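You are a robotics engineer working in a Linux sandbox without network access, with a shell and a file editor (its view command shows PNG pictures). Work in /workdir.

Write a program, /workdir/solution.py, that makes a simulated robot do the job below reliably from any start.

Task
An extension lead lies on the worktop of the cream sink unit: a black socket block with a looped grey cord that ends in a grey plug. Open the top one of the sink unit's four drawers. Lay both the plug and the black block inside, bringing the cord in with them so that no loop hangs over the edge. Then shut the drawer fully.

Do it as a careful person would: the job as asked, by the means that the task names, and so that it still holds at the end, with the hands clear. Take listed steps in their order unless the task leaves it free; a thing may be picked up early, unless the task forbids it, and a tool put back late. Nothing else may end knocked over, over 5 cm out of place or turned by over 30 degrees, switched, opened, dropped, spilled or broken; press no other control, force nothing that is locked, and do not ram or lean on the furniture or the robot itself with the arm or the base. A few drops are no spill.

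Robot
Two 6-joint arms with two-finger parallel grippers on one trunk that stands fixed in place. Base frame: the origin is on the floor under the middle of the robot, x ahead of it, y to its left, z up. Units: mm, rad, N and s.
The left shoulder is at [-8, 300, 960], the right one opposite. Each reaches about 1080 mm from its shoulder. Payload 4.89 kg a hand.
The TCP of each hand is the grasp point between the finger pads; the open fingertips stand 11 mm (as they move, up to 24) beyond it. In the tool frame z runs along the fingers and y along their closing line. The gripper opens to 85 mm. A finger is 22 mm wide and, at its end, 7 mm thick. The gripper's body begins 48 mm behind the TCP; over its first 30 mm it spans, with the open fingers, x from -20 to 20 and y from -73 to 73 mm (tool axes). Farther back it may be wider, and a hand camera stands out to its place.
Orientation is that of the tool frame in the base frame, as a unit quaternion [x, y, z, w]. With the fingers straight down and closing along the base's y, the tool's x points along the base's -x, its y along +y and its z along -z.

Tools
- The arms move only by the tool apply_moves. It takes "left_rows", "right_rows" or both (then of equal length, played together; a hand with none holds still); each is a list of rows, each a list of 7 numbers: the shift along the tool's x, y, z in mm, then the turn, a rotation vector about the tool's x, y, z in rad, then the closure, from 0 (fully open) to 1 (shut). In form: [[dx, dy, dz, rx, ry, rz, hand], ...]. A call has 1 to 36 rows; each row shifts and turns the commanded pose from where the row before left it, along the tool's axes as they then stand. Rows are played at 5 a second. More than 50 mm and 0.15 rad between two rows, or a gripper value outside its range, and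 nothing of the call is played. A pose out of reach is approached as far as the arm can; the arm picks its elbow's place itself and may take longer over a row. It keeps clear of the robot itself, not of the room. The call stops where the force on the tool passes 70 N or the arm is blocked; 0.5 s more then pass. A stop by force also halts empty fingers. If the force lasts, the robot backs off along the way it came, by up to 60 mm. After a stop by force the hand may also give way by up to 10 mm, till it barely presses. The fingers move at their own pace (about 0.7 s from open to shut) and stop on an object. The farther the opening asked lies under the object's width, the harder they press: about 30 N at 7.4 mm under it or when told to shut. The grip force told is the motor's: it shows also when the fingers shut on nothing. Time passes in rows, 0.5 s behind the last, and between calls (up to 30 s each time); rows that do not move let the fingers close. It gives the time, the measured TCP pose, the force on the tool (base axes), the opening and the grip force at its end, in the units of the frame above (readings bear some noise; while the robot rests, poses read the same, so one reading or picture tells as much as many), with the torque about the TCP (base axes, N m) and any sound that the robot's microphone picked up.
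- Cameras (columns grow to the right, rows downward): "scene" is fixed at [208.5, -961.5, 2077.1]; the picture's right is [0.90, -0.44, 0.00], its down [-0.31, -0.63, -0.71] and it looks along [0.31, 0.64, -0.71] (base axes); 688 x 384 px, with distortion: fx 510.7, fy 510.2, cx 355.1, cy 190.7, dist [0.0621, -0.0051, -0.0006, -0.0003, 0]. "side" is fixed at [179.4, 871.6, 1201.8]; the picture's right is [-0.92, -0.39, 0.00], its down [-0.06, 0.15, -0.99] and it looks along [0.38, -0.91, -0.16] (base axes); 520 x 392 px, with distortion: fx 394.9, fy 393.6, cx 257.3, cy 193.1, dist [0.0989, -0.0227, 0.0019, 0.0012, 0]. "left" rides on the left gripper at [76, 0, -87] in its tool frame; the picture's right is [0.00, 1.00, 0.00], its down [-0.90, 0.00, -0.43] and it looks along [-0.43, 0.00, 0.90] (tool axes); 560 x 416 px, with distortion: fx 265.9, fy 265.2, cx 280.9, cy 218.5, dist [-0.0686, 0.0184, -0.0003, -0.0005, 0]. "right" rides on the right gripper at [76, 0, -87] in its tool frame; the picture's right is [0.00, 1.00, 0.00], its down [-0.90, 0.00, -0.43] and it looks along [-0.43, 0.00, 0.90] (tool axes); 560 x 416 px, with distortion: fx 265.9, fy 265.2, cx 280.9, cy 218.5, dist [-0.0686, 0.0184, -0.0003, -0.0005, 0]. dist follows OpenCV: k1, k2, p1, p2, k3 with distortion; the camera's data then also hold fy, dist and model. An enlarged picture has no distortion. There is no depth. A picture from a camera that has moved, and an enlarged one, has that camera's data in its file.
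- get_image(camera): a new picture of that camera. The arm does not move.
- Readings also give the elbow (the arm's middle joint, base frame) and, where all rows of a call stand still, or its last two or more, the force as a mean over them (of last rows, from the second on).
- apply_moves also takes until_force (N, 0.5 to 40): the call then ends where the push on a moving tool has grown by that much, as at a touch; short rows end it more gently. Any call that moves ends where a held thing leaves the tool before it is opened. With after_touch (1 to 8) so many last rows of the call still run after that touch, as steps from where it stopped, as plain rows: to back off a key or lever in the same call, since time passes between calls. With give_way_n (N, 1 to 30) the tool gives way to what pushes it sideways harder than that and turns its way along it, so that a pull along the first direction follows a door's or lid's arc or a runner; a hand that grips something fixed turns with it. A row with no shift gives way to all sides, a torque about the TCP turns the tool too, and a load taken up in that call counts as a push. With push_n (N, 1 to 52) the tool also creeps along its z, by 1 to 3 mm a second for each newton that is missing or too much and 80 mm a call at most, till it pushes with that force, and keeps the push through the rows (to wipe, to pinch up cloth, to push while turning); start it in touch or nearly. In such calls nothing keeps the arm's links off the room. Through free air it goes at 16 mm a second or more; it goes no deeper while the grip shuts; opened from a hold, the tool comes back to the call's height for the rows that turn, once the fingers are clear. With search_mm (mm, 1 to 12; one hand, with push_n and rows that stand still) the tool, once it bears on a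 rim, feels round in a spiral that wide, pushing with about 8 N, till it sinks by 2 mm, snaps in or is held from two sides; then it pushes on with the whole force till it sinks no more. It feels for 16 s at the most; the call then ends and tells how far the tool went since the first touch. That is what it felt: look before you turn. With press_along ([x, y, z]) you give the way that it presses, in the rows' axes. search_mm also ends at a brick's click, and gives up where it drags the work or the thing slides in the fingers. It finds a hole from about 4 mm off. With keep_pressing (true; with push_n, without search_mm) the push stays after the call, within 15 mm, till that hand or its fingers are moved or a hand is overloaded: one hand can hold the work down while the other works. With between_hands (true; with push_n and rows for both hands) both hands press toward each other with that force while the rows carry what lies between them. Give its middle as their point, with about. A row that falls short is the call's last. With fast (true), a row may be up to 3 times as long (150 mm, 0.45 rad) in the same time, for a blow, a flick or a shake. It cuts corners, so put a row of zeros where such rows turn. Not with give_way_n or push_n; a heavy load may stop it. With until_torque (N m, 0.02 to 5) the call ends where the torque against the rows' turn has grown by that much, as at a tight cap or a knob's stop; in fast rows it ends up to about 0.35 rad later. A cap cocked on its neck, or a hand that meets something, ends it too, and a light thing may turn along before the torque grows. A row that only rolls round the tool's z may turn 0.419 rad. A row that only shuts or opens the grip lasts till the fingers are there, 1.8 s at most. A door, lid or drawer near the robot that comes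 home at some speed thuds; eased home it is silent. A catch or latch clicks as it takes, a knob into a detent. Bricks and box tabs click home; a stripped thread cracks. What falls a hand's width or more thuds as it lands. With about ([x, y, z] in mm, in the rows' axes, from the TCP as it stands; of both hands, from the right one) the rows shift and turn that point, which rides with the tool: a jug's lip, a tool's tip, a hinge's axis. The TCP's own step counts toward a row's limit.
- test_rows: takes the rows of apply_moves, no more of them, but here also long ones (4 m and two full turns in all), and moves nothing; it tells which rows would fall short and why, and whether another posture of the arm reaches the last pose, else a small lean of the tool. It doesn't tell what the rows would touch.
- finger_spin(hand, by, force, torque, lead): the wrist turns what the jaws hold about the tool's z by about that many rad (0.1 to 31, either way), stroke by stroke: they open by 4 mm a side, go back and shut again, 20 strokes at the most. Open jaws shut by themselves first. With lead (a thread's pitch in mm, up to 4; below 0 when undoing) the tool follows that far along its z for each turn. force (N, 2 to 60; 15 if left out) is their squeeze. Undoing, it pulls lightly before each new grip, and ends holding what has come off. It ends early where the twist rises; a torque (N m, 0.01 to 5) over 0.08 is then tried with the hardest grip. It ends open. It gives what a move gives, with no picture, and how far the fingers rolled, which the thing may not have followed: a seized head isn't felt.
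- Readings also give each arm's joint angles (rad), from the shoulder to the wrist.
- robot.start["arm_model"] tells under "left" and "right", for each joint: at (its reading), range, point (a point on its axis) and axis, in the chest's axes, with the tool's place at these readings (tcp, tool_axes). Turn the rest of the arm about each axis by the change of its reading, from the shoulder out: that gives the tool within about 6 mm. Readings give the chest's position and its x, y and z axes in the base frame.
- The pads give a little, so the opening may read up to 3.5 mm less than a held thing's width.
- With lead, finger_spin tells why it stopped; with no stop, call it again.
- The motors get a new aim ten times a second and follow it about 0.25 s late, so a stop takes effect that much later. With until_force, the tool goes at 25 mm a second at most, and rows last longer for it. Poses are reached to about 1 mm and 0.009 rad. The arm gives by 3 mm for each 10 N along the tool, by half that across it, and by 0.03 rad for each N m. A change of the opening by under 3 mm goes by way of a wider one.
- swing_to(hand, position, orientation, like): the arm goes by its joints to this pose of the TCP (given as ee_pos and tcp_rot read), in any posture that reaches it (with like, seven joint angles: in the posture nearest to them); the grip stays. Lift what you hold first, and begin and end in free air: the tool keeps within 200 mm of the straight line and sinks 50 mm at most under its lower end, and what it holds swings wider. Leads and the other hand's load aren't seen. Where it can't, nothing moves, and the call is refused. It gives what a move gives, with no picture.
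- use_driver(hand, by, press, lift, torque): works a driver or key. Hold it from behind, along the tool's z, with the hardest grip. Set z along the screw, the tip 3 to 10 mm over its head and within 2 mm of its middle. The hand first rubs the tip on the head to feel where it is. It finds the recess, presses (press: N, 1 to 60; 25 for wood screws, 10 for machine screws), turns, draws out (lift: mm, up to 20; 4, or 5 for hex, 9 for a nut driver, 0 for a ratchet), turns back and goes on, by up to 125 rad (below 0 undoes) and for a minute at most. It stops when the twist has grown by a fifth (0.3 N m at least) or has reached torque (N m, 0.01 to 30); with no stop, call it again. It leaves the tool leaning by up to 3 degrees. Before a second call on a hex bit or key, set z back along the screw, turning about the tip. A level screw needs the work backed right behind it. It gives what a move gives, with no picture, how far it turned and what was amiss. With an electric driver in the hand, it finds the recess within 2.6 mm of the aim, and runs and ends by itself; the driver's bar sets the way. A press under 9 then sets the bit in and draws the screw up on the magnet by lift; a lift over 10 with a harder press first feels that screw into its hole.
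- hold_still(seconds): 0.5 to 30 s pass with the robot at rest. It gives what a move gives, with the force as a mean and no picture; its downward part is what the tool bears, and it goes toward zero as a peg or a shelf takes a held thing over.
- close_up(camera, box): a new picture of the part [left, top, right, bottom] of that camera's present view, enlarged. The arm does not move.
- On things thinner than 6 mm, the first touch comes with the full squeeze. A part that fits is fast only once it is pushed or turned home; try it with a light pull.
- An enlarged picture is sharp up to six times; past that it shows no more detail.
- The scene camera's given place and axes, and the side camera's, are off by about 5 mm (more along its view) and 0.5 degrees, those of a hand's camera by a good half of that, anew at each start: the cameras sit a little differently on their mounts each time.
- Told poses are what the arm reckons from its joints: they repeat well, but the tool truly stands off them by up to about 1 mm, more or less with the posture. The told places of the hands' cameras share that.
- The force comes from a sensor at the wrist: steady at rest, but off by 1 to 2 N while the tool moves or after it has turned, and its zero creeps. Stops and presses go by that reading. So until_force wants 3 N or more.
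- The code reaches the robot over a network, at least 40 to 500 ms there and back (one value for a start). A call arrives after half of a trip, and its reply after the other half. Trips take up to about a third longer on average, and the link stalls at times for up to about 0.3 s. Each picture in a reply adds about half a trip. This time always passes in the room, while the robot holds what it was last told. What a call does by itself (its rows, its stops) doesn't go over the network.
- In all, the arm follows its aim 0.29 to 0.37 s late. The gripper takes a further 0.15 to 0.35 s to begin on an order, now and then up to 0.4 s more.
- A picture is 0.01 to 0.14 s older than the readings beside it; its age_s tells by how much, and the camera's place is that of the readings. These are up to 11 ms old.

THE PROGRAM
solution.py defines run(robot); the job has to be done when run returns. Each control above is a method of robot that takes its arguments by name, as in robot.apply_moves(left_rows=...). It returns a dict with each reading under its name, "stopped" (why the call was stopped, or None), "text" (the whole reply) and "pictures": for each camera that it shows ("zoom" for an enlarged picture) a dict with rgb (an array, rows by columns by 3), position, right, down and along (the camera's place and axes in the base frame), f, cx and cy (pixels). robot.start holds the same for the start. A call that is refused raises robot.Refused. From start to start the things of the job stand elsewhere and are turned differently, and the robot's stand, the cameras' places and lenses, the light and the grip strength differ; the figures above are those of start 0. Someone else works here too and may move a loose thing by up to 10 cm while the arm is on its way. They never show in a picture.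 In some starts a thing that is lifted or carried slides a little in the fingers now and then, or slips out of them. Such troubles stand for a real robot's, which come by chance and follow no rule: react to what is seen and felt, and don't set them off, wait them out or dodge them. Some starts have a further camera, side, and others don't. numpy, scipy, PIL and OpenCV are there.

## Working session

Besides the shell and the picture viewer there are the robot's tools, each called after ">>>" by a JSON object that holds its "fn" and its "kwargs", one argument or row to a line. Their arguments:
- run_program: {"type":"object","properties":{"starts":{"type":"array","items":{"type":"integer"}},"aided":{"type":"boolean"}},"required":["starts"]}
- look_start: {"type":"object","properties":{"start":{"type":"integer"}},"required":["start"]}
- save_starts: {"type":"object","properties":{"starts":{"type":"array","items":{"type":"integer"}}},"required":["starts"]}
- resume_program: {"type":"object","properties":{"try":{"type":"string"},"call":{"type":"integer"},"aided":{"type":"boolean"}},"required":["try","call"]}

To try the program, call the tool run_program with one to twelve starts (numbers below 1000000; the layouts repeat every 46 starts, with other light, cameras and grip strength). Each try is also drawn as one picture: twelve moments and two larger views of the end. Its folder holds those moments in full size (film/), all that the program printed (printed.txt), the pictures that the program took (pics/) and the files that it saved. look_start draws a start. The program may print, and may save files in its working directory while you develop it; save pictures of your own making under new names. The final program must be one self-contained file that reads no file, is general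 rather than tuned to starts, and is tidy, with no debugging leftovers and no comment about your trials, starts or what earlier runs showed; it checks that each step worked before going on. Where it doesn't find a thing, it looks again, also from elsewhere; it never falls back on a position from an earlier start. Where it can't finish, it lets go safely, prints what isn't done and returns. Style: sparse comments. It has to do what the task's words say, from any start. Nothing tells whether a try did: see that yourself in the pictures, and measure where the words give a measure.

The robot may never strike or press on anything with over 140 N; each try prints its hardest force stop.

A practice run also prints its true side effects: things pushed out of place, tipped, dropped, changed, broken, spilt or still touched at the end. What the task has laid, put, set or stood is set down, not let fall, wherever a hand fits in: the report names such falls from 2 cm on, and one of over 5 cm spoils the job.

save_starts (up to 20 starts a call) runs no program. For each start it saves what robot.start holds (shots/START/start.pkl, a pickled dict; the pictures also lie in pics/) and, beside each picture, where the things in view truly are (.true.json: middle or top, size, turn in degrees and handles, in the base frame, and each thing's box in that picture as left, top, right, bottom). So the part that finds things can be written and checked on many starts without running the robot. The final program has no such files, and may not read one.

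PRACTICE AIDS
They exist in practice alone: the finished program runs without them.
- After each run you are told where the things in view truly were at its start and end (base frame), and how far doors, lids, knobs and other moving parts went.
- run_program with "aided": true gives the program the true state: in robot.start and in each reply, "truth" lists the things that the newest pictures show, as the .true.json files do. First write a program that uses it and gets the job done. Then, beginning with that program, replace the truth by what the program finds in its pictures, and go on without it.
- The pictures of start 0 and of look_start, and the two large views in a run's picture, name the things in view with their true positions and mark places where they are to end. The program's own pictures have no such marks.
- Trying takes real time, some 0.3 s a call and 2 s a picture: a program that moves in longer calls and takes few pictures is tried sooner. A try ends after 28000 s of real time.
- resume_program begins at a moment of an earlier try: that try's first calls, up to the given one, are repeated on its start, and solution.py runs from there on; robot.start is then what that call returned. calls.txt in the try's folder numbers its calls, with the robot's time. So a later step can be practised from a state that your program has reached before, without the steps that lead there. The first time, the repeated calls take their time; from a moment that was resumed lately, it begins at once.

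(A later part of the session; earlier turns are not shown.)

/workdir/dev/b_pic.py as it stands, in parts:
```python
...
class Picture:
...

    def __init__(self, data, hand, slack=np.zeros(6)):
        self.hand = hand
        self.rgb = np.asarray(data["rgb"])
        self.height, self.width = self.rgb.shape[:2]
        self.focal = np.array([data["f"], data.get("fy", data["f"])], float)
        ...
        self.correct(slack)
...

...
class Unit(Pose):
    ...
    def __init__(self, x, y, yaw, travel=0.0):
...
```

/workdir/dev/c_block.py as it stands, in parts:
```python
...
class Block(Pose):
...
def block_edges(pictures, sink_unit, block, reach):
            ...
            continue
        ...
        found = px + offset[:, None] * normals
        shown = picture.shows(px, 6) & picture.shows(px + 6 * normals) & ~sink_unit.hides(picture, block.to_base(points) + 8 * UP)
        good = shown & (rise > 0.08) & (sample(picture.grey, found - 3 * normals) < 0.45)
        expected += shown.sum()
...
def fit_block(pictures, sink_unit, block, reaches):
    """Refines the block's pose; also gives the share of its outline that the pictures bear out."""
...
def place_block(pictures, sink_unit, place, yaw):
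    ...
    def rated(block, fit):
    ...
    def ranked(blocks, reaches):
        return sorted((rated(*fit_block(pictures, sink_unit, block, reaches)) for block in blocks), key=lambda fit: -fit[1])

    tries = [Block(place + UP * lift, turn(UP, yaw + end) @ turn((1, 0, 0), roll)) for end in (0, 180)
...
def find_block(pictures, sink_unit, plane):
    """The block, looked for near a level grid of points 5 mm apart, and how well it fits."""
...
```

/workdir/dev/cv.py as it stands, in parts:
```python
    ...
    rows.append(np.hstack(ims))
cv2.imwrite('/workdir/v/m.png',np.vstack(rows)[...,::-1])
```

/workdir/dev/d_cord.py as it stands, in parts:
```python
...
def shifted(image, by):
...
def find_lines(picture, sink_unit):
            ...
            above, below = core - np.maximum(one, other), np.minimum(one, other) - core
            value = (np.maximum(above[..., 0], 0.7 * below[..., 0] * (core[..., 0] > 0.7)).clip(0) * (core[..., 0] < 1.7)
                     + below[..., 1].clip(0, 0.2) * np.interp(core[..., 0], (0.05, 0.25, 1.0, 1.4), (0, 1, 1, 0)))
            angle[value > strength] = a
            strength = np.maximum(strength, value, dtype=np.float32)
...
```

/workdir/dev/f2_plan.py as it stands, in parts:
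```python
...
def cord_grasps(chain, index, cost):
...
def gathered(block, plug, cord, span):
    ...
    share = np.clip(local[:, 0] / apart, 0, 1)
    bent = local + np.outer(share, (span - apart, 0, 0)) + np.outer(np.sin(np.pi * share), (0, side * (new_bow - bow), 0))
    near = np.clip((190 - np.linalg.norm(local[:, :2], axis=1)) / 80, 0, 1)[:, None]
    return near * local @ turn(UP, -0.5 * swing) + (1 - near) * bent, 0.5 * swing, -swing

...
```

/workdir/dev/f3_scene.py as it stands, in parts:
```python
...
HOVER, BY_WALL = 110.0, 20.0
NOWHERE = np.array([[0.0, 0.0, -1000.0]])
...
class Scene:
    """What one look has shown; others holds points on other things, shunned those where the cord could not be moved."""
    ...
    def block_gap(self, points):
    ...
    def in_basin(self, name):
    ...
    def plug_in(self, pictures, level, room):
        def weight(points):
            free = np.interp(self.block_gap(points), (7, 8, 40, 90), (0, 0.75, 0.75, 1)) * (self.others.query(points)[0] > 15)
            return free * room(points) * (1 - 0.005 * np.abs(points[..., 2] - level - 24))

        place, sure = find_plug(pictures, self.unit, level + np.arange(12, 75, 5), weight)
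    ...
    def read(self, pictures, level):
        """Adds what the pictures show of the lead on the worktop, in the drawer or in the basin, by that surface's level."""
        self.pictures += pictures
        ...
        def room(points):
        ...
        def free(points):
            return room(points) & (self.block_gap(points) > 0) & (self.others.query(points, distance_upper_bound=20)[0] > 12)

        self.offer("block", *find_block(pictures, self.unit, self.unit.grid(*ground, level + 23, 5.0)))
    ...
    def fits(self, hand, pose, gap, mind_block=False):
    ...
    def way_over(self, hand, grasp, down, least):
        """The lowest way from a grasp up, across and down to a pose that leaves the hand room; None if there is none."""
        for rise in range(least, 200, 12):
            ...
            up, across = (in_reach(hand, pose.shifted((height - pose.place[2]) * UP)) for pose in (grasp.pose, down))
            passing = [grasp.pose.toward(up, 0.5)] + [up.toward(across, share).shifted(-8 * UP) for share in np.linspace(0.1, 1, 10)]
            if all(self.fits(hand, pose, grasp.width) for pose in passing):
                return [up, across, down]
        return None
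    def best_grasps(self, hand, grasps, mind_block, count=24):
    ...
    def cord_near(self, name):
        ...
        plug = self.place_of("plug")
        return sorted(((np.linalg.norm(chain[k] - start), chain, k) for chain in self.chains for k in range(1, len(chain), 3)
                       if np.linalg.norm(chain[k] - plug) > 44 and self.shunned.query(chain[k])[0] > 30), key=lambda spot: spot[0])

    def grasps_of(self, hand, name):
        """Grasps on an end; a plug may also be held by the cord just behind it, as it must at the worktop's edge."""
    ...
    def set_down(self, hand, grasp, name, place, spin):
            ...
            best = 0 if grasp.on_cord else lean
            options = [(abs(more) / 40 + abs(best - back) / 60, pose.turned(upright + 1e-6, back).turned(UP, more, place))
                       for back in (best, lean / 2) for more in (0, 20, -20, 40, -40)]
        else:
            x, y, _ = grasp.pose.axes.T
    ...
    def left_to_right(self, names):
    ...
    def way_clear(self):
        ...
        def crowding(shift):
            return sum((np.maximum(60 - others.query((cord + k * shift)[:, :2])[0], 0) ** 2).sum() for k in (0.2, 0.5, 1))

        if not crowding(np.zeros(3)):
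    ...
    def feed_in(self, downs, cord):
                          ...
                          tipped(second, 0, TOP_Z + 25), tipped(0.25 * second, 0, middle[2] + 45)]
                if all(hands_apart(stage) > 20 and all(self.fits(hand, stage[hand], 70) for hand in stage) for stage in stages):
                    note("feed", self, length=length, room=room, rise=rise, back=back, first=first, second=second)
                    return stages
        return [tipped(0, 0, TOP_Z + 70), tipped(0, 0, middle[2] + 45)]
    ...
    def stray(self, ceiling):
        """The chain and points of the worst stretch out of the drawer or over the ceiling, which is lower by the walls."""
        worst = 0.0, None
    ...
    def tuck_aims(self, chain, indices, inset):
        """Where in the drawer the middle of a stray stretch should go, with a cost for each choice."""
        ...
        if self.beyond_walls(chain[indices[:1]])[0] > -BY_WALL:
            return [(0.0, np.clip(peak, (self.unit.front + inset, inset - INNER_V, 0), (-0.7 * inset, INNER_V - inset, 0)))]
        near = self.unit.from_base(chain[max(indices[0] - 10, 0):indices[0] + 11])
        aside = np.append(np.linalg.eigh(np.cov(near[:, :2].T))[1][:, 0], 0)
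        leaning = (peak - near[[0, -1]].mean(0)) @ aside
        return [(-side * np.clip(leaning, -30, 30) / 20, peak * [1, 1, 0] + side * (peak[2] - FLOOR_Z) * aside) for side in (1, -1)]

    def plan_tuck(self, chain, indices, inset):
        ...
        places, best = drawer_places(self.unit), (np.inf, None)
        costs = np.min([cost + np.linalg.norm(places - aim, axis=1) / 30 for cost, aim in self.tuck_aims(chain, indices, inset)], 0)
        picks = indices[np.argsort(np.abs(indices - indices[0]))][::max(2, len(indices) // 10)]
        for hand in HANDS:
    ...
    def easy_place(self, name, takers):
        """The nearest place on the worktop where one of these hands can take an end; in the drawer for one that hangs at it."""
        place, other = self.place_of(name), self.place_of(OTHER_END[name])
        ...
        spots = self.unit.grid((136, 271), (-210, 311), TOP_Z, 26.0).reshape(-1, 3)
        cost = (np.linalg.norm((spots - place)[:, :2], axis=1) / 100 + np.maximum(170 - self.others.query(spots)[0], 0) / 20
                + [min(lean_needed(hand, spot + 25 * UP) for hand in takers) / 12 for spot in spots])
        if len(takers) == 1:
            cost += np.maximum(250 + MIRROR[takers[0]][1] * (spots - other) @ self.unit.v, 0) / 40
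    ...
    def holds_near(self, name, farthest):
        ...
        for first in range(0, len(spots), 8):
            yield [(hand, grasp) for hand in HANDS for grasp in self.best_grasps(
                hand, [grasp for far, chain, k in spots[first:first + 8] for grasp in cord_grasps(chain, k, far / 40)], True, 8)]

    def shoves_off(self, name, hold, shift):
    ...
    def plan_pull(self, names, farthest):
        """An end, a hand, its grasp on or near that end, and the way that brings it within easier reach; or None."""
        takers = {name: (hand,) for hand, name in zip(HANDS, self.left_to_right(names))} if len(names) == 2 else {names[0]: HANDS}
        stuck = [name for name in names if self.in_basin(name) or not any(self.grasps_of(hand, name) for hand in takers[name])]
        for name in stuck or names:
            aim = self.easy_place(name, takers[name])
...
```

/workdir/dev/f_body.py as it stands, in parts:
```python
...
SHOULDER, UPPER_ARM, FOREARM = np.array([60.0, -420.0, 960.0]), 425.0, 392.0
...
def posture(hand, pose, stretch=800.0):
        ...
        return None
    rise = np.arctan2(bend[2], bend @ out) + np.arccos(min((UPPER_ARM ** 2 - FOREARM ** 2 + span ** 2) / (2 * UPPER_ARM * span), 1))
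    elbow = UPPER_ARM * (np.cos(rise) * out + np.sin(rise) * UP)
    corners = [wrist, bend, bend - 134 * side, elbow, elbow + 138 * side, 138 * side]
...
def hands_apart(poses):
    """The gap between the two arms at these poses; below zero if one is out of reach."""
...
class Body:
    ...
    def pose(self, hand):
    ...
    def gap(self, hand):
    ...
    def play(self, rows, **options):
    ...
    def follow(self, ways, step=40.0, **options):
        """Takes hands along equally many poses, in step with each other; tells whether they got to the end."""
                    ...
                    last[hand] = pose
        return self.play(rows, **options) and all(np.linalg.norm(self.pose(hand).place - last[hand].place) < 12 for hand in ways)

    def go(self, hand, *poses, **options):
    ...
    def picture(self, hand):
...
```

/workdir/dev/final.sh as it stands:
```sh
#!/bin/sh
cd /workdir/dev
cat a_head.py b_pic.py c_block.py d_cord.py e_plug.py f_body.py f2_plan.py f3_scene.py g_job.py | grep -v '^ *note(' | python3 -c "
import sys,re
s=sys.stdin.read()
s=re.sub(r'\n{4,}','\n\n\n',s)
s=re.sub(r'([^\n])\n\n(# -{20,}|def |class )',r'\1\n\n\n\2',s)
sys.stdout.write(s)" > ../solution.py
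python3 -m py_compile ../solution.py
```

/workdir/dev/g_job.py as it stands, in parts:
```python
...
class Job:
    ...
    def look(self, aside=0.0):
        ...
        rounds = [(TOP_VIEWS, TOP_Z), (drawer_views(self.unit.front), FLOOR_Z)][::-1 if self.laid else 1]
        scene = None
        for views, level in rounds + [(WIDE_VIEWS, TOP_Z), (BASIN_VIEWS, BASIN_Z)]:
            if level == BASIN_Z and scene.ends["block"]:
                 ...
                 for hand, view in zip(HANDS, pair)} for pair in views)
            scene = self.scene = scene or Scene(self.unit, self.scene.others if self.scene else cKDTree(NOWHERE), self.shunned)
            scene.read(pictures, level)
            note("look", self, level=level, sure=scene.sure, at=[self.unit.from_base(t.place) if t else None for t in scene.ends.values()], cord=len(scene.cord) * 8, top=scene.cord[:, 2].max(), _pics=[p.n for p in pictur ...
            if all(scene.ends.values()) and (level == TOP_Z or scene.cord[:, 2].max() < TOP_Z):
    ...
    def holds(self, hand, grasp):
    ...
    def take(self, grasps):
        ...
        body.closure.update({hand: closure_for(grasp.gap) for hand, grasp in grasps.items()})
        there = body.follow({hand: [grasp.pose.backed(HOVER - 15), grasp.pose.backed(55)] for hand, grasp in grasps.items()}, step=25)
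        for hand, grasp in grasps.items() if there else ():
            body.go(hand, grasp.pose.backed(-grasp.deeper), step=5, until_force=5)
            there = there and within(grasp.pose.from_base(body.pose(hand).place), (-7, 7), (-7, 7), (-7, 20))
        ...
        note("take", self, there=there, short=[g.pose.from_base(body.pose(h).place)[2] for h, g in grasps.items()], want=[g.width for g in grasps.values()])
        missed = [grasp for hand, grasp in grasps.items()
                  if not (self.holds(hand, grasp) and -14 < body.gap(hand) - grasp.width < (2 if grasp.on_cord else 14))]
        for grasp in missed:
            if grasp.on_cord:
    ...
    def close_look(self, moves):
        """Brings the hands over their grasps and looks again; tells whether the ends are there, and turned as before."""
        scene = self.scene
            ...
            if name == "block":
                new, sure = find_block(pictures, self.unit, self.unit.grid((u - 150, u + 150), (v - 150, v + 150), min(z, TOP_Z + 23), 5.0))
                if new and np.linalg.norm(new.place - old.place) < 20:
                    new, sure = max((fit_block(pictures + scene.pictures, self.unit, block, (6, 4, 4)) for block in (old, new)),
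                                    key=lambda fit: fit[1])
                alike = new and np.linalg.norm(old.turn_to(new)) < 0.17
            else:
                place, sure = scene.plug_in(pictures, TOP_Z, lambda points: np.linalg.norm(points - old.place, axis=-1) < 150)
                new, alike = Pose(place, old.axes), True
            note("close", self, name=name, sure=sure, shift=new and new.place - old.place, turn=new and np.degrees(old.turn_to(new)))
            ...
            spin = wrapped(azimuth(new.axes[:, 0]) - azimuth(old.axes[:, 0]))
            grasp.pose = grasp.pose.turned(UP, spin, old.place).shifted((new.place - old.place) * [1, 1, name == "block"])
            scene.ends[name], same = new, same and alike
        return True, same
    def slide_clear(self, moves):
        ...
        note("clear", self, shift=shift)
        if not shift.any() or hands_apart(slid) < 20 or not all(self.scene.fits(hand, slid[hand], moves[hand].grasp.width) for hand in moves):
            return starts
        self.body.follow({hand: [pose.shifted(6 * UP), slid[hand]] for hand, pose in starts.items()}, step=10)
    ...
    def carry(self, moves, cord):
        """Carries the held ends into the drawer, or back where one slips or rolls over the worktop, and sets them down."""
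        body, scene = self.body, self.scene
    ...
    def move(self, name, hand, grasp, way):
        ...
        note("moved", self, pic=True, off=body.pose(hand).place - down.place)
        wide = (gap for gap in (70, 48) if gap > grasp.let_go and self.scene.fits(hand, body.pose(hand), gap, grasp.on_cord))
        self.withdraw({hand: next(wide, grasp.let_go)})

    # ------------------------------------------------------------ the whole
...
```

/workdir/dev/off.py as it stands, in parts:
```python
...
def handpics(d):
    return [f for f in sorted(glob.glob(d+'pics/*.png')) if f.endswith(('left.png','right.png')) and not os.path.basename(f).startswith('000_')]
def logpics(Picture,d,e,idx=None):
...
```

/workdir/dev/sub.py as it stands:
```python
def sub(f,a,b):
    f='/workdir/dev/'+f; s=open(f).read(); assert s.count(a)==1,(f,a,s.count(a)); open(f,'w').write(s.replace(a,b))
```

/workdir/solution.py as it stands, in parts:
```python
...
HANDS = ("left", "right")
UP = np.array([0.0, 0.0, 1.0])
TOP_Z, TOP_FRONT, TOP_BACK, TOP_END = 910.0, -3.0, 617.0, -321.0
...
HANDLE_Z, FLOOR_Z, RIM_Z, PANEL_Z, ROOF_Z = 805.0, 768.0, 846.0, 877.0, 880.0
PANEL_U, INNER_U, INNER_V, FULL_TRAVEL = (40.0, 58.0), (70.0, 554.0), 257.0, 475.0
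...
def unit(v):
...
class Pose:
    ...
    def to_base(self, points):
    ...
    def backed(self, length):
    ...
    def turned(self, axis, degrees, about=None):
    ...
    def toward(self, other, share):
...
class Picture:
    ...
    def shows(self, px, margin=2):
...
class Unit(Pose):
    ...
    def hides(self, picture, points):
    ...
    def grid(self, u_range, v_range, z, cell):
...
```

```bash
cd /workdir/dev && python3 - <<'EOF'
from sub import sub
sub('c_block.py','''        shown = picture.shows(px, 6) & picture.shows(px + 6 * normals) & ~sink_unit.hides(picture, block.to_base(points) + 8 * UP)
''','''        shown = (picture.shows(px, 6) & picture.shows(px + 6 * normals)
                 & ~sink_unit.hides(picture, block.to_base(points) + 8 * UP))
''')
sub('c_block.py','''        return sorted((rated(*fit_block(pictures, sink_unit, block, reaches)) for block in blocks), key=lambda fit: -fit[1])
''','''        fits = (rated(*fit_block(pictures, sink_unit, block, reaches)) for block in blocks)
        return sorted(fits, key=lambda fit: -fit[1])
''')
sub('d_cord.py','''            value = (np.maximum(above[..., 0], 0.7 * below[..., 0] * (core[..., 0] > 0.7)).clip(0) * (core[..., 0] < 1.7)
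                     + below[..., 1].clip(0, 0.2) * np.interp(core[..., 0], (0.05, 0.25, 1.0, 1.4), (0, 1, 1, 0)))
''','''            tint = core[..., 0]
            value = (np.maximum(above[..., 0], 0.7 * below[..., 0] * (tint > 0.7)).clip(0) * (tint < 1.7)
                     + below[..., 1].clip(0, 0.2) * np.interp(tint, (0.05, 0.25, 1.0, 1.4), (0, 1, 1, 0)))
''')
sub('f_body.py','''    rise = np.arctan2(bend[2], bend @ out) + np.arccos(min((UPPER_ARM ** 2 - FOREARM ** 2 + span ** 2) / (2 * UPPER_ARM * span), 1))
''','''    cosine = (UPPER_ARM ** 2 - FOREARM ** 2 + span ** 2) / (2 * UPPER_ARM * span)
    rise = np.arctan2(bend[2], bend @ out) + np.arccos(min(cosine, 1))
''')
sub('f_body.py','''        return self.play(rows, **options) and all(np.linalg.norm(self.pose(hand).place - last[hand].place) < 12 for hand in ways)
''','''        free = self.play(rows, **options)
        return free and all(np.linalg.norm(self.pose(hand).place - last[hand].place) < 12 for hand in ways)
''')
sub('f2_plan.py','''    bent = local + np.outer(share, (span - apart, 0, 0)) + np.outer(np.sin(np.pi * share), (0, side * (new_bow - bow), 0))
''','''    bent = local + np.outer(share, (span - apart, 0, 0))
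    bent[:, 1] += np.sin(np.pi * share) * side * (new_bow - bow)
''')
F='f3_scene.py'
sub(F,'''            free = np.interp(self.block_gap(points), (7, 8, 40, 90), (0, 0.75, 0.75, 1)) * (self.others.query(points)[0] > 15)
            return free * room(points) * (1 - 0.005 * np.abs(points[..., 2] - level - 24))
''','''            free = room(points) * (self.others.query(points)[0] > 15)
            off_block = np.interp(self.block_gap(points), (7, 8, 40, 90), (0, 0.75, 0.75, 1))
            return free * off_block * (1 - 0.005 * np.abs(points[..., 2] - level - 24))
''')
sub(F,'''"""Adds what the pictures show of the lead on the worktop, in the drawer or in the basin, by that surface's level."""''','''"""Adds what the pictures show of the lead at the level of the worktop, the drawer or the basin."""''')
sub(F,'''            return room(points) & (self.block_gap(points) > 0) & (self.others.query(points, distance_upper_bound=20)[0] > 12)
''','''            off_others = self.others.query(points, distance_upper_bound=20)[0] > 12
            return room(points) & (self.block_gap(points) > 0) & off_others
''')
sub(F,'''"""The lowest way from a grasp up, across and down to a pose that leaves the hand room; None if there is none."""''','''"""The lowest free way from a grasp up, across and down to a pose, or None."""''')
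sub(F,'''            passing = [grasp.pose.toward(up, 0.5)] + [up.toward(across, share).shifted(-8 * UP) for share in np.linspace(0.1, 1, 10)]
            if all(self.fits(hand, pose, grasp.width) for pose in passing):
''','''            passing = [up.toward(across, share).shifted(-8 * UP) for share in np.linspace(0.1, 1, 10)]
            if all(self.fits(hand, pose, grasp.width) for pose in [grasp.pose.toward(up, 0.5)] + passing):
''')
sub(F,'''        return sorted(((np.linalg.norm(chain[k] - start), chain, k) for chain in self.chains for k in range(1, len(chain), 3)
                       if np.linalg.norm(chain[k] - plug) > 44 and self.shunned.query(chain[k])[0] > 30), key=lambda spot: spot[0])
''','''        spots = [(np.linalg.norm(chain[k] - start), chain, k) for chain in self.chains for k in range(1, len(chain), 3)
                 if np.linalg.norm(chain[k] - plug) > 44 and self.shunned.query(chain[k])[0] > 30]
        return sorted(spots, key=lambda spot: spot[0])
''')
sub(F,'''            options = [(abs(more) / 40 + abs(best - back) / 60, pose.turned(upright + 1e-6, back).turned(UP, more, place))
''','''            options = [(abs(more) / 40 + abs(best - back) / 60,
                        pose.turned(upright + 1e-6, back).turned(UP, more, place))
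''')
sub(F,'''            return sum((np.maximum(60 - others.query((cord + k * shift)[:, :2])[0], 0) ** 2).sum() for k in (0.2, 0.5, 1))
''','''            gaps = np.array([others.query((cord + share * shift)[:, :2])[0] for share in (0.2, 0.5, 1)])
            return (np.maximum(60 - gaps, 0) ** 2).sum()
''')
sub(F,'''                if all(hands_apart(stage) > 20 and all(self.fits(hand, stage[hand], 70) for hand in stage) for stage in stages):
''','''                if all(hands_apart(stage) > 20 and all(self.fits(hand, stage[hand], 70) for hand in stage)
                       for stage in stages):
''')
sub(F,'''"""The chain and points of the worst stretch out of the drawer or over the ceiling, which is lower by the walls."""''','''"""Chain and points of the worst stretch outside the drawer or over the ceiling (lower by the walls)."""''')
sub(F,'''            return [(0.0, np.clip(peak, (self.unit.front + inset, inset - INNER_V, 0), (-0.7 * inset, INNER_V - inset, 0)))]
''','''            side = INNER_V - inset
            return [(0.0, np.clip(peak, (self.unit.front + inset, -side, 0), (-0.7 * inset, side, 0)))]
''')
sub(F,'''        leaning = (peak - near[[0, -1]].mean(0)) @ aside
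        return [(-side * np.clip(leaning, -30, 30) / 20, peak * [1, 1, 0] + side * (peak[2] - FLOOR_Z) * aside) for side in (1, -1)]
''','''        leaning = np.clip((peak - near[[0, -1]].mean(0)) @ aside, -30, 30)
        return [(-side * leaning / 20, peak * [1, 1, 0] + side * (peak[2] - FLOOR_Z) * aside) for side in (1, -1)]
''')
sub(F,'''        costs = np.min([cost + np.linalg.norm(places - aim, axis=1) / 30 for cost, aim in self.tuck_aims(chain, indices, inset)], 0)
''','''        aims = self.tuck_aims(chain, indices, inset)
        costs = np.min([cost + np.linalg.norm(places - aim, axis=1) / 30 for cost, aim in aims], 0)
''')
sub(F,'''"""The nearest place on the worktop where one of these hands can take an end; in the drawer for one that hangs at it."""''','''"""The nearest place on the worktop where these hands can take an end; in the drawer if it hangs there."""''')
sub(F,'''        cost = (np.linalg.norm((spots - place)[:, :2], axis=1) / 100 + np.maximum(170 - self.others.query(spots)[0], 0) / 20
''','''        cost = (np.linalg.norm((spots - place)[:, :2], axis=1) / 100
                + np.maximum(170 - self.others.query(spots)[0], 0) / 20
''')
sub(F,'''            yield [(hand, grasp) for hand in HANDS for grasp in self.best_grasps(
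                hand, [grasp for far, chain, k in spots[first:first + 8] for grasp in cord_grasps(chain, k, far / 40)], True, 8)]
''','''            group = spots[first:first + 8]
            yield [(hand, grasp) for hand in HANDS for grasp in self.best_grasps(
                hand, [grasp for far, chain, k in group for grasp in cord_grasps(chain, k, far / 40)], True, 8)]
''')
sub(F,'''        takers = {name: (hand,) for hand, name in zip(HANDS, self.left_to_right(names))} if len(names) == 2 else {names[0]: HANDS}
        stuck = [name for name in names if self.in_basin(name) or not any(self.grasps_of(hand, name) for hand in takers[name])]
''','''        takers = {name: (hand,) if len(names) == 2 else HANDS for hand, name in zip(HANDS, self.left_to_right(names))}
        stuck = [name for name in names
                 if self.in_basin(name) or not any(self.grasps_of(hand, name) for hand in takers[name])]
''')
F='g_job.py'
sub(F,'''        scene = None
        for views, level in''','''        scene = self.scene = Scene(self.unit, self.scene.others if self.scene else cKDTree(NOWHERE), self.shunned)
        for views, level in''')
sub(F,'''            scene = self.scene = scene or Scene(self.unit, self.scene.others if self.scene else cKDTree(NOWHERE), self.shunned)
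            scene.read(pictures, level)
''','''            scene.unit = self.unit
            scene.read(pictures, level)
''')
sub(F,'''        there = body.follow({hand: [grasp.pose.backed(HOVER - 15), grasp.pose.backed(55)] for hand, grasp in grasps.items()}, step=25)
''','''        there = body.follow({hand: [grasp.pose.backed(HOVER - 15), grasp.pose.backed(55)]
                             for hand, grasp in grasps.items()}, step=25)
''')
sub(F,'''                  if not (self.holds(hand, grasp) and -14 < body.gap(hand) - grasp.width < (2 if grasp.on_cord else 14))]
''','''                  if not self.holds(hand, grasp) or not -14 < body.gap(hand) - grasp.width < (2 if grasp.on_cord else 14)]
'''.replace('''                  if not self.holds(hand, grasp) or not -14 < body.gap(hand) - grasp.width < (2 if grasp.on_cord else 14)]
''','''                  or not -14 < body.gap(hand) - grasp.width < (2 if grasp.on_cord else 14)]
'''))
sub(F,'''        missed = [grasp for hand, grasp in grasps.items()
''','''        missed = [grasp for hand, grasp in grasps.items() if not self.holds(hand, grasp)
''')
sub(F,'''"""Brings the hands over their grasps and looks again; tells whether the ends are there, and turned as before."""''','''"""Looks again from over the grasps; tells whether the ends are still there, and turned as before."""''')
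sub(F,'''                new, sure = find_block(pictures, self.unit, self.unit.grid((u - 150, u + 150), (v - 150, v + 150), min(z, TOP_Z + 23), 5.0))
''','''                plane = self.unit.grid((u - 150, u + 150), (v - 150, v + 150), min(z, TOP_Z + 23), 5.0)
                new, sure = find_block(pictures, self.unit, plane)
''')
sub(F,'''                    new, sure = max((fit_block(pictures + scene.pictures, self.unit, block, (6, 4, 4)) for block in (old, new)),
                                    key=lambda fit: fit[1])
''','''                    fits = (fit_block(pictures + scene.pictures, self.unit, block, (6, 4, 4)) for block in (old, new))
                    new, sure = max(fits, key=lambda fit: fit[1])
''')
sub(F,'''                place, sure = scene.plug_in(pictures, TOP_Z, lambda points: np.linalg.norm(points - old.place, axis=-1) < 150)
''','''                place, sure = scene.plug_in(pictures, TOP_Z, lambda at: np.linalg.norm(at - old.place, axis=-1) < 150)
''')
sub(F,'''            grasp.pose = grasp.pose.turned(UP, spin, old.place).shifted((new.place - old.place) * [1, 1, name == "block"])
''','''            shift = (new.place - old.place) * [1, 1, name == "block"]
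            grasp.pose = grasp.pose.turned(UP, spin, old.place).shifted(shift)
''')
sub(F,'''        if not shift.any() or hands_apart(slid) < 20 or not all(self.scene.fits(hand, slid[hand], moves[hand].grasp.width) for hand in moves):
''','''        room = all(self.scene.fits(hand, slid[hand], moves[hand].grasp.width) for hand in moves)
        if not shift.any() or not room or hands_apart(slid) < 20:
''')
sub(F,'''"""Carries the held ends into the drawer, or back where one slips or rolls over the worktop, and sets them down."""''','''"""Carries the held ends into the drawer, or back if one slips over the worktop, and sets them down."""''')
sub(F,'''        wide = (gap for gap in (70, 48) if gap > grasp.let_go and self.scene.fits(hand, body.pose(hand), gap, grasp.on_cord))
''','''        wide = (gap for gap in (70, 48)
                if gap > grasp.let_go and self.scene.fits(hand, body.pose(hand), gap, grasp.on_cord))
''')
EOF
sed -n '/def calibrate/,/return all(scene.ends.values())/p' g_job.py | grep -v "note("; ./final.sh; awk 'length>120' ../solution.py
```

```text
    def calibrate(self, pictures):
        self.unit, self.body.slack, share = fit_unit(pictures, self.unit, self.body.slack)
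        return share

    def find_unit(self):
        self.body.closure = {hand: 0.0 for hand in HANDS}
        for x, yaw, lean in ((520, 0, 8), (480, 25, 20), (480, -25, 20)):
            axes = turn(UP, yaw) @ turn((0, 1, 0), -lean) @ DOWN
            self.body.travel({hand: Pose(np.array([x, -230, 1330]) * MIRROR[hand], axes) for hand in HANDS})
            self.uncalibrated += [self.body.picture(hand) for hand in HANDS]
            self.unit = search_unit(self.uncalibrated)
            if self.calibrate(self.uncalibrated) > 0.75:
                return
        raise Trouble("the sink unit was not found")

    def pictures_from(self, stops):
        pictures = []
        for poses in stops:
            self.body.closure.update({hand: 0.0 for hand in poses})
            self.body.travel(poses)
            pictures += [self.body.picture(hand) for hand in poses]
        if self.uncalibrated:
            self.calibrate(self.uncalibrated + pictures)
            self.uncalibrated = []
        for picture in pictures:
            picture.correct(self.body.slack[picture.hand])
            picture.balance(self.unit)
        return pictures

    def look(self, aside=0.0):
        """Looks for the lead, in more and more places until both ends are found; tells whether they were."""
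        rounds = [(TOP_VIEWS, TOP_Z), (drawer_views(self.unit.front), FLOOR_Z)][::-1 if self.laid else 1]
        scene = self.scene = Scene(self.unit, self.scene.others if self.scene else cKDTree(NOWHERE), self.shunned)
        for views, level in rounds + [(WIDE_VIEWS, TOP_Z), (BASIN_VIEWS, BASIN_Z)]:
            if level == BASIN_Z and scene.ends["block"]:
                break
            pictures = self.pictures_from(
                {hand: view_pose(hand, *self.unit.to_base(np.add(view, (-aside, aside, 0))), self.unit.u)
                 for hand, view in zip(HANDS, pair)} for pair in views)
            scene.unit = self.unit
            scene.read(pictures, level)
            if all(scene.ends.values()) and (level == TOP_Z or scene.cord[:, 2].max() < TOP_Z):
                break
        return all(scene.ends.values())
```

```bash
cd /workdir/dev && python3 - <<'EOF'
from sub import sub
sub('b_pic.py','def __init__(self, data, hand, slack=np.zeros(6)):','def __init__(self, data, hand, slack):')
EOF
./final.sh; cp ../solution.py /workdir/dev/final_v1.py
```

```text
(no output)
```

>>> {"fn": "run_program", "kwargs": {
  "starts": [138,139,140,141,142,143,144,145,146,147,148,149]
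}}

```text
start 138: the program ran to its end; ended at 159 s after 61 calls; force stops 0; side effects: none; picture: runs/023_start138/film.png
truly, at the start (base frame, mm): top sink unit drawer middle [924.0, -139.0, 787.0], slid to 0.0 (shut 0.0, open 475.0); extension plug middle [837.0, -202.0, 930.0], turned -32.0 degrees; extension block middle [977.0, 109.0, 938.0], turned -2.0 degrees
truly, at the end (base frame, mm): top sink unit drawer middle [924.0, -139.0, 787.0], slid to -0.0 (shut 0.0, open 475.0); extension plug middle [873.0, -355.0, 788.0], turned -28.0 degrees; extension block middle [986.0, -32.0, 796.0], turned 7.0 degrees
truly, parts that move: top sink unit drawer slides from 0 (shut) to 475 (open) mm: 0 at the start, 0 to 442.9 on the way, -0 at the end; second sink unit drawer slides from 0 (shut) to 475 (open) mm: 0 at the start, 0 to 0 on the way, 0 at the end; third sink unit drawer slides from 0 (shut) to 475 (open) mm: 0 at the start, 0 to 0 on the way, 0 at the end; soap pump slides from 0 (shut) to 13 (open) mm: -0 at the start, -0 to -0 on the way, -0 at the end

start 139: the program ran to its end; ended at 164 s after 62 calls; force stops 0; side effects: none; picture: runs/023_start139/film.png
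truly, at the start (base frame, mm): top sink unit drawer middle [924.0, -139.0, 787.0], slid to 0.0 (shut 0.0, open 475.0); extension plug middle [794.0, -210.0, 930.0], turned 74.0 degrees; extension block middle [820.0, 176.0, 941.0], turned -69.0 degrees; extension block switch middle [841.0, 133.0, 963.0], turned to -10.0 degrees (shut -10.0, open 10.0); extension lead middle [832.0, 82.0, 922.0]
truly, at the end (base frame, mm): top sink unit drawer middle [924.0, -139.0, 787.0], slid to 0.0 (shut 0.0, open 475.0); extension plug middle [907.0, -374.0, 788.0], turned 67.0 degrees; extension block middle [885.0, -3.0, 798.0], turned -29.0 degrees
truly, parts that move: top sink unit drawer slides from 0 (shut) to 475 (open) mm: 0 at the start, 0 to 440.9 on the way, 0 at the end; extension block switch turns from -10 (shut) to 10 (open) degrees: -10 at the start, -10 to -10 on the way, -10 at the end; second sink unit drawer slides from 0 (shut) to 475 (open) mm: 0 at the start, 0 to 0 on the way, 0 at the end; third sink unit drawer slides from 0 (shut) to 475 (open) mm: 0 at the start, 0 to 0 on the way, 0 at the end; soap pump slides from 0 (shut) to 13 (open) mm: -0 at the start, -0 to -0 on the way, -0 at the end

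start 140: the program ran to its end; ended at 218 s after 91 calls; force stops 0; side effects: none; picture: runs/023_start140/film.png
truly, at the start (base frame, mm): top sink unit drawer middle [875.0, -39.0, 787.0], slid to 0.0 (shut 0.0, open 475.0); extension plug middle [846.0, -226.0, 928.0], turned 35.0 degrees; extension block middle [662.0, 1.0, 942.0], turned 83.0 degrees; extension block switch middle [648.0, 50.0, 926.0], turned to -10.0 degrees (shut -10.0, open 10.0)
truly, at the end (base frame, mm): top sink unit drawer middle [875.0, -39.0, 787.0], slid to 0.0 (shut 0.0, open 475.0); extension plug middle [729.0, -168.0, 783.0], turned -42.0 degrees; extension block middle [838.0, 120.0, 800.0], turned 2.0 degrees
truly, parts that move: top sink unit drawer slides from 0 (shut) to 475 (open) mm: 0 at the start, 0 to 413.8 on the way, 0 at the end; extension block switch turns from -10 (shut) to 10 (open) degrees: -10 at the start, -10 to -10 on the way, -10 at the end; second sink unit drawer slides from 0 (shut) to 475 (open) mm: 0 at the start, 0 to 0 on the way, 0 at the end; third sink unit drawer slides from 0 (shut) to 475 (open) mm: 0 at the start, 0 to 0 on the way, 0 at the end; soap pump slides from 0 (shut) to 13 (open) mm: -0 at the start, -0 to -0 on the way, -0 at the end

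start 141: the program ran to its end; ended at 253 s after 112 calls; force stops 0; side effects: none; picture: runs/023_start141/film.png
truly, at the start (base frame, mm): top sink unit drawer middle [825.0, -39.0, 787.0], slid to 0.0 (shut 0.0, open 475.0); extension plug middle [684.0, -201.0, 930.0], turned 148.0 degrees; extension block middle [841.0, 143.0, 933.0], turned -26.0 degrees; extension lead middle [732.0, 41.0, 928.0]; extension block switch middle [882.0, 123.0, 959.0], turned to -10.0 degrees (shut -10.0, open 10.0)
truly, at the end (base frame, mm): top sink unit drawer middle [825.0, -39.0, 787.0], slid to 0.0 (shut 0.0, open 475.0); extension plug middle [676.0, 16.0, 788.0], turned 78.0 degrees; extension block middle [814.0, -18.0, 798.0], turned -125.0 degrees
truly, parts that move: top sink unit drawer slides from 0 (shut) to 475 (open) mm: 0 at the start, 0 to 361.7 on the way, 0 at the end; extension block switch turns from -10 (shut) to 10 (open) degrees: -10 at the start, -10 to -10 on the way, -10 at the end; second sink unit drawer slides from 0 (shut) to 475 (open) mm: 0 at the start, 0 to 0 on the way, 0 at the end; third sink unit drawer slides from 0 (shut) to 475 (open) mm: 0 at the start, 0 to 0 on the way, 0 at the end; soap pump slides from 0 (shut) to 13 (open) mm: -0 at the start, -0 to -0 on the way, -0 at the end; tap spout turns from 0 (shut) to 60 (open) degrees: 0 at the start, 0 to 0 on the way, 0 at the end

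start 142: the program ran to its end; ended at 158 s after 61 calls; force stops 0; side effects: none; picture: runs/023_start142/film.png
truly, at the start (base frame, mm): top sink unit drawer middle [964.0, 273.0, 787.0], slid to 0.0 (shut 0.0, open 475.0); extension plug middle [1010.0, -102.0, 928.0], turned 40.0 degrees; extension block middle [841.0, 184.0, 938.0], turned 123.0 degrees; extension block switch middle [815.0, 220.0, 967.0], turned to -10.0 degrees (shut -10.0, open 10.0)
truly, at the end (base frame, mm): top sink unit drawer middle [964.0, 273.0, 787.0], slid to -0.0 (shut 0.0, open 475.0); extension plug middle [1193.0, 248.0, 785.0], turned 83.0 degrees; extension block middle [874.0, 316.0, 800.0], turned 179.0 degrees
truly, parts that move: top sink unit drawer slides from 0 (shut) to 475 (open) mm: 0 at the start, 0 to 461.3 on the way, -0 at the end; extension block switch turns from -10 (shut) to 10 (open) degrees: -10 at the start, -10 to -10 on the way, -10 at the end; second sink unit drawer slides from 0 (shut) to 475 (open) mm: 0 at the start, 0 to 0 on the way, 0 at the end; third sink unit drawer slides from 0 (shut) to 475 (open) mm: 0 at the start, 0 to 0 on the way, 0 at the end; soap pump slides from 0 (shut) to 13 (open) mm: -0 at the start, -0 to -0 on the way, -0 at the end

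start 143: the program ran to its end; ended at 270 s after 100 calls; force stops 0; side effects: none; picture: runs/023_start143/film.png
truly, at the start (base frame, mm): top sink unit drawer middle [925.0, -39.0, 787.0], slid to 0.0 (shut 0.0, open 475.0); extension plug middle [1084.0, -185.0, 940.0], turned -3.0 degrees; extension block middle [1023.0, 66.0, 941.0], turned 62.0 degrees
truly, at the end (base frame, mm): top sink unit drawer middle [925.0, -39.0, 787.0], slid to 0.0 (shut 0.0, open 475.0); extension plug middle [954.0, -212.0, 796.0], turned 10.0 degrees; extension block middle [864.0, 97.0, 795.0], turned 63.0 degrees
truly, parts that move: top sink unit drawer slides from 0 (shut) to 475 (open) mm: 0 at the start, 0 to 461.1 on the way, 0 at the end; second sink unit drawer slides from 0 (shut) to 475 (open) mm: 0 at the start, 0 to 0 on the way, 0 at the end; extension block switch turns from -10 (shut) to 10 (open) degrees: -8.7 at the start, -8.7 to 10 on the way, -0.6 at the end; third sink unit drawer slides from 0 (shut) to 475 (open) mm: 0 at the start, 0 to 0 on the way, 0 at the end; soap pump slides from 0 (shut) to 13 (open) mm: -0 at the start, -0 to -0 on the way, -0 at the end

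start 144: the program ran to its end; ended at 205 s after 80 calls; force stops 0; side effects: none; picture: runs/023_start144/film.png
truly, at the start (base frame, mm): top sink unit drawer middle [1024.0, -139.0, 787.0], slid to 0.0 (shut 0.0, open 475.0); extension plug middle [919.0, -277.0, 931.0], turned 167.0 degrees; extension block middle [1073.0, 227.0, 933.0], turned 92.0 degrees
truly, at the end (base frame, mm): top sink unit drawer middle [1024.0, -139.0, 787.0], slid to -0.0 (shut 0.0, open 475.0); extension plug middle [1063.0, -372.0, 789.0], turned -154.0 degrees; extension block middle [1098.0, -2.0, 796.0], turned 56.0 degrees
truly, parts that move: top sink unit drawer slides from 0 (shut) to 475 (open) mm: 0 at the start, 0 to 464.8 on the way, -0 at the end; second sink unit drawer slides from 0 (shut) to 475 (open) mm: 0 at the start, 0 to 0 on the way, 0 at the end; third sink unit drawer slides from 0 (shut) to 475 (open) mm: 0 at the start, 0 to 0 on the way, 0 at the end; extension block switch turns from -10 (shut) to 10 (open) degrees: -10 at the start, -10 to -10 on the way, -10 at the end; soap pump slides from 0 (shut) to 13 (open) mm: -0 at the start, -0 to -0 on the way, -0 at the end; tap lever turns from 0 (shut) to 40 (open) degrees: -0 at the start, -0 to -0 on the way, -0 at the end

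start 145: the program ran to its end; ended at 151 s after 64 calls; force stops 0; side effects: none; picture: runs/023_start145/film.png
truly, at the start (base frame, mm): top sink unit drawer middle [825.0, -39.0, 787.0], slid to 0.0 (shut 0.0, open 475.0); extension plug middle [686.0, -333.0, 931.0], turned -14.0 degrees; extension block middle [890.0, 229.0, 933.0], turned 98.0 degrees; extension block switch middle [883.0, 274.0, 959.0], turned to -10.0 degrees (shut -10.0, open 10.0)
truly, at the end (base frame, mm): top sink unit drawer middle [825.0, -39.0, 787.0], slid to 0.0 (shut 0.0, open 475.0); extension plug middle [734.0, -252.0, 789.0], turned -39.0 degrees; extension block middle [787.0, 98.0, 798.0], turned 129.0 degrees
truly, parts that move: top sink unit drawer slides from 0 (shut) to 475 (open) mm: 0 at the start, 0 to 362.9 on the way, 0 at the end; extension block switch turns from -10 (shut) to 10 (open) degrees: -10 at the start, -10 to -10 on the way, -10 at the end; second sink unit drawer slides from 0 (shut) to 475 (open) mm: 0 at the start, 0 to 0 on the way, 0 at the end; third sink unit drawer slides from 0 (shut) to 475 (open) mm: 0 at the start, 0 to 0 on the way, 0 at the end; soap pump slides from 0 (shut) to 13 (open) mm: -0 at the start, -0 to -0 on the way, -0 at the end

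start 146: the program ran to its end; ended at 165 s after 63 calls; force stops 0; side effects: none; picture: runs/023_start146/film.png
truly, at the start (base frame, mm): top sink unit drawer middle [825.0, 11.0, 787.0], slid to 0.0 (shut 0.0, open 475.0); extension plug middle [918.0, -171.0, 931.0], turned -32.0 degrees; extension block middle [851.0, 130.0, 942.0], turned 76.0 degrees; extension block switch middle [844.0, 179.0, 925.0], turned to -10.0 degrees (shut -10.0, open 10.0)
truly, at the end (base frame, mm): top sink unit drawer middle [825.0, 11.0, 787.0], slid to -0.0 (shut 0.0, open 475.0); extension plug middle [735.0, -148.0, 788.0], turned -71.0 degrees; extension block middle [838.0, 125.0, 800.0], turned 30.0 degrees
truly, parts that move: top sink unit drawer slides from 0 (shut) to 475 (open) mm: 0 at the start, 0 to 362.5 on the way, -0 at the end; extension block switch turns from -10 (shut) to 10 (open) degrees: -10 at the start, -10 to -10 on the way, -10 at the end; second sink unit drawer slides from 0 (shut) to 475 (open) mm: 0 at the start, 0 to 0 on the way, 0 at the end; third sink unit drawer slides from 0 (shut) to 475 (open) mm: 0 at the start, 0 to 0 on the way, 0 at the end; soap pump slides from 0 (shut) to 13 (open) mm: -0 at the start, -0 to -0 on the way, -0 at the end

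start 147: the program ran to its end; ended at 169 s after 63 calls; force stops 0; side effects: none; picture: runs/023_start147/film.png
truly, at the start (base frame, mm): top sink unit drawer middle [825.0, -39.0, 787.0], slid to 0.0 (shut 0.0, open 475.0); extension plug middle [731.0, -82.0, 930.0], turned -15.0 degrees; extension block middle [877.0, 35.0, 937.0], turned 52.0 degrees
truly, at the end (base frame, mm): top sink unit drawer middle [825.0, -39.0, 787.0], slid to -0.0 (shut 0.0, open 475.0); extension plug middle [826.0, -218.0, 788.0], turned 30.0 degrees; extension block middle [842.0, -22.0, 795.0], turned 91.0 degrees
truly, parts that move: top sink unit drawer slides from 0 (shut) to 475 (open) mm: 0 at the start, 0 to 363.8 on the way, -0 at the end; extension block switch turns from -10 (shut) to 10 (open) degrees: -10 at the start, -10 to -10 on the way, -10 at the end; second sink unit drawer slides from 0 (shut) to 475 (open) mm: 0 at the start, 0 to 0 on the way, 0 at the end; third sink unit drawer slides from 0 (shut) to 475 (open) mm: 0 at the start, 0 to 0 on the way, 0 at the end; soap pump slides from 0 (shut) to 13 (open) mm: -0 at the start, -0 to -0 on the way, -0 at the end

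start 148: the program ran to its end; ended at 160 s after 61 calls; force stops 0; side effects: none; picture: runs/023_start148/film.png
truly, at the start (base frame, mm): top sink unit drawer middle [925.0, 61.0, 787.0], slid to 0.0 (shut 0.0, open 475.0); extension plug middle [736.0, -182.0, 931.0], turned -20.0 degrees; extension block middle [992.0, 441.0, 944.0], turned 127.0 degrees; extension lead middle [867.0, 206.0, 936.0]
truly, at the end (base frame, mm): top sink unit drawer middle [925.0, 61.0, 787.0], slid to -0.0 (shut 0.0, open 475.0); extension plug middle [872.0, -96.0, 789.0], turned -57.0 degrees; extension block middle [1019.0, 202.0, 805.0], turned 111.0 degrees
truly, parts that move: top sink unit drawer slides from 0 (shut) to 475 (open) mm: 0 at the start, 0 to 462.5 on the way, -0 at the end; second sink unit drawer slides from 0 (shut) to 475 (open) mm: 0 at the start, 0 to 0 on the way, 0 at the end; third sink unit drawer slides from 0 (shut) to 475 (open) mm: 0 at the start, 0 to 0 on the way, 0 at the end; extension block switch turns from -10 (shut) to 10 (open) degrees: -10 at the start, -10 to -10 on the way, -10 at the end; soap pump slides from 0 (shut) to 13 (open) mm: -0 at the start, -0 to -0 on the way, -0 at the end; tap spout turns from 0 (shut) to 60 (open) degrees: 0 at the start, 0 to 0 on the way, 0 at the end; tap lever turns from 0 (shut) to 40 (open) degrees: -0 at the start, -0 to -0 on the way, -0 at the end

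start 149: the program ran to its end; ended at 179 s after 64 calls; force stops 0; side effects: none; picture: runs/023_start149/film.png
truly, at the start (base frame, mm): top sink unit drawer middle [825.0, 61.0, 787.0], slid to 0.0 (shut 0.0, open 475.0); extension plug middle [927.0, -55.0, 930.0], turned 91.0 degrees; extension block middle [671.0, 116.0, 933.0], turned -14.0 degrees; extension block switch middle [716.0, 106.0, 959.0], turned to -10.0 degrees (shut -10.0, open 10.0)
truly, at the end (base frame, mm): top sink unit drawer middle [825.0, 61.0, 787.0], slid to 0.0 (shut 0.0, open 475.0); extension plug middle [741.0, -109.0, 787.0], turned 30.0 degrees; extension block middle [748.0, 198.0, 790.0], turned -71.0 degrees
truly, parts that move: top sink unit drawer slides from 0 (shut) to 475 (open) mm: 0 at the start, 0 to 358.2 on the way, 0 at the end; extension block switch turns from -10 (shut) to 10 (open) degrees: -10 at the start, -10 to -10 on the way, -10 at the end; second sink unit drawer slides from 0 (shut) to 475 (open) mm: 0 at the start, 0 to 0 on the way, 0 at the end; third sink unit drawer slides from 0 (shut) to 475 (open) mm: 0 at the start, 0 to 0 on the way, 0 at the end; soap pump slides from 0 (shut) to 13 (open) mm: -0 at the start, -0 to -0 on the way, -0 at the end
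```

```bash
cd /workdir && ls runs/023_start138 runs/023_start138/film | head -40; cat runs/023_start*/printed.txt; cat > dev/chk.py <<'EOF'
# chk.py RUN : for each start, a late picture into the open drawer and the end view
import sys,glob,cv2,numpy as np,os
tiles=[]
for d in sorted(glob.glob('/workdir/runs/%s_start*'%sys.argv[1]),key=lambda d:int(d.split('start')[1])):
    P=[f for f in sorted(glob.glob(d+'/pics/*.png')) if f.endswith('left.png')]
    a=cv2.imread(P[-2]); a=np.clip(a*(200/np.percentile(a,90)),0,255).astype(np.uint8)[:360]
    a=cv2.resize(a,(280,180),interpolation=cv2.INTER_AREA)
    b=cv2.imread(d+'/film.png'); b=cv2.resize(b[-380:-20,:640],(240,135),interpolation=cv2.INTER_AREA)
    b=np.vstack([b,np.zeros((45,240,3),np.uint8)]); cv2.putText(b,d.split('start')[1],(5,165),0,0.7,(0,255,255),2)
    tiles.append(np.hstack([a,b]))
while len(tiles)%3: tiles.append(tiles[0]*0)
cv2.imwrite('/workdir/v/m.png',np.vstack([np.hstack(tiles[k:k+3]) for k in range(0,len(tiles),3)]))
EOF
python3 dev/chk.py 023
```

```text
runs/023_start138:
calls.txt
film
film.png
pics
printed.txt
solution.py

runs/023_start138/film:
00_0s.png
01_21s.png
02_29s.png
03_44s.png
04_70s.png
05_81s.png
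06_87s.png
07_98s.png
08_111s.png
09_127s.png
10_146s.png
11_159s.png
```

View /workdir/v/m.png

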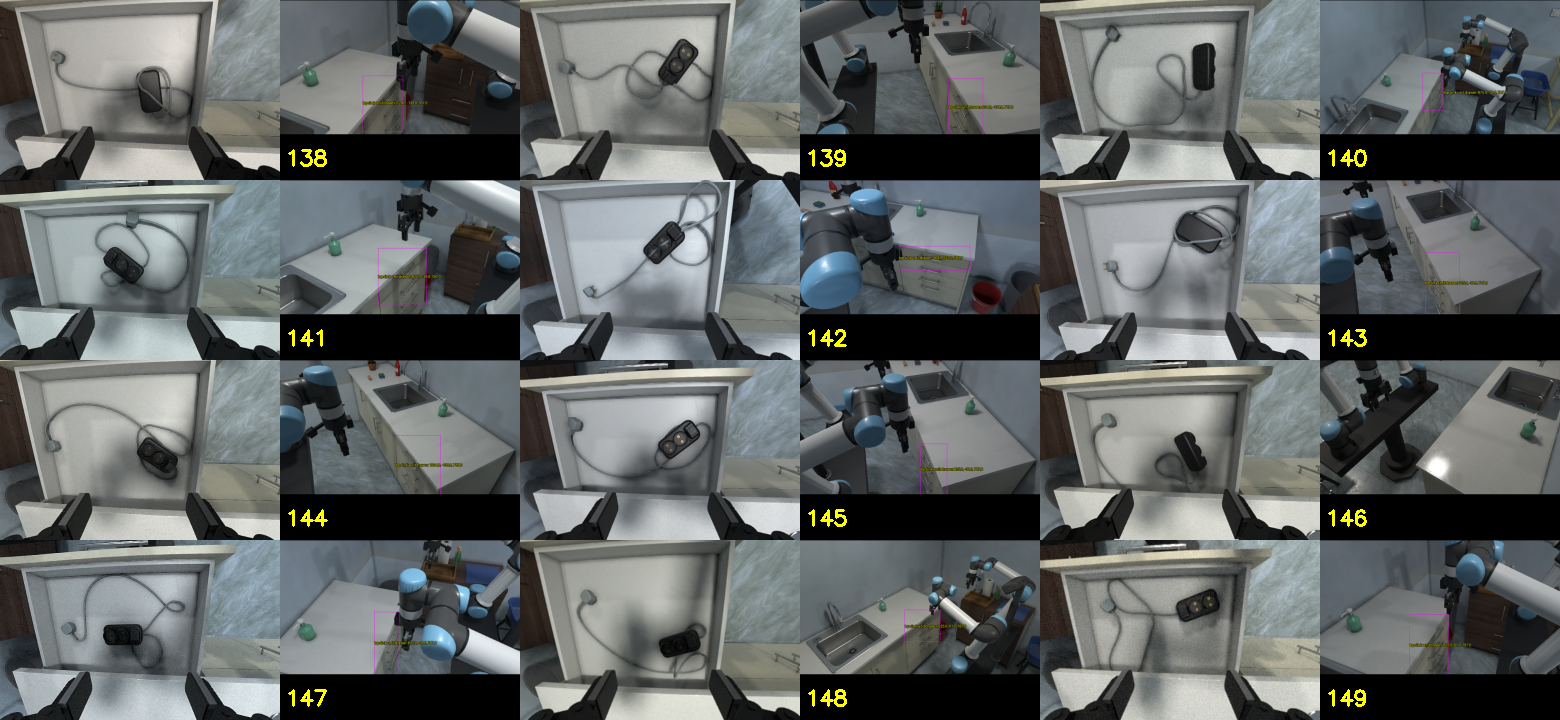

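```bash
cd /workdir && cat > dev/chk2.py <<'EOF'
# chk2.py RUN starts : the last look's views
import sys,glob,cv2,numpy as np
rows=[]
for i in sys.argv[2:]:
    P=[f for f in sorted(glob.glob('/workdir/runs/%s_start%s/pics/*.png'%(sys.argv[1],i))) if f.endswith(('left.png','right.png'))]
    ims=[cv2.imread(P[k]) for k in (-6,-4,-1)]
    rows.append(np.hstack([np.clip(a*(200/np.percentile(a,90)),0,255).astype(np.uint8)[:310,50:510] for a in ims]))
cv2.imwrite('/workdir/v/m.png',np.vstack(rows))
EOF
python3 dev/chk2.py 023 139 142
```

```text
(no output)
```

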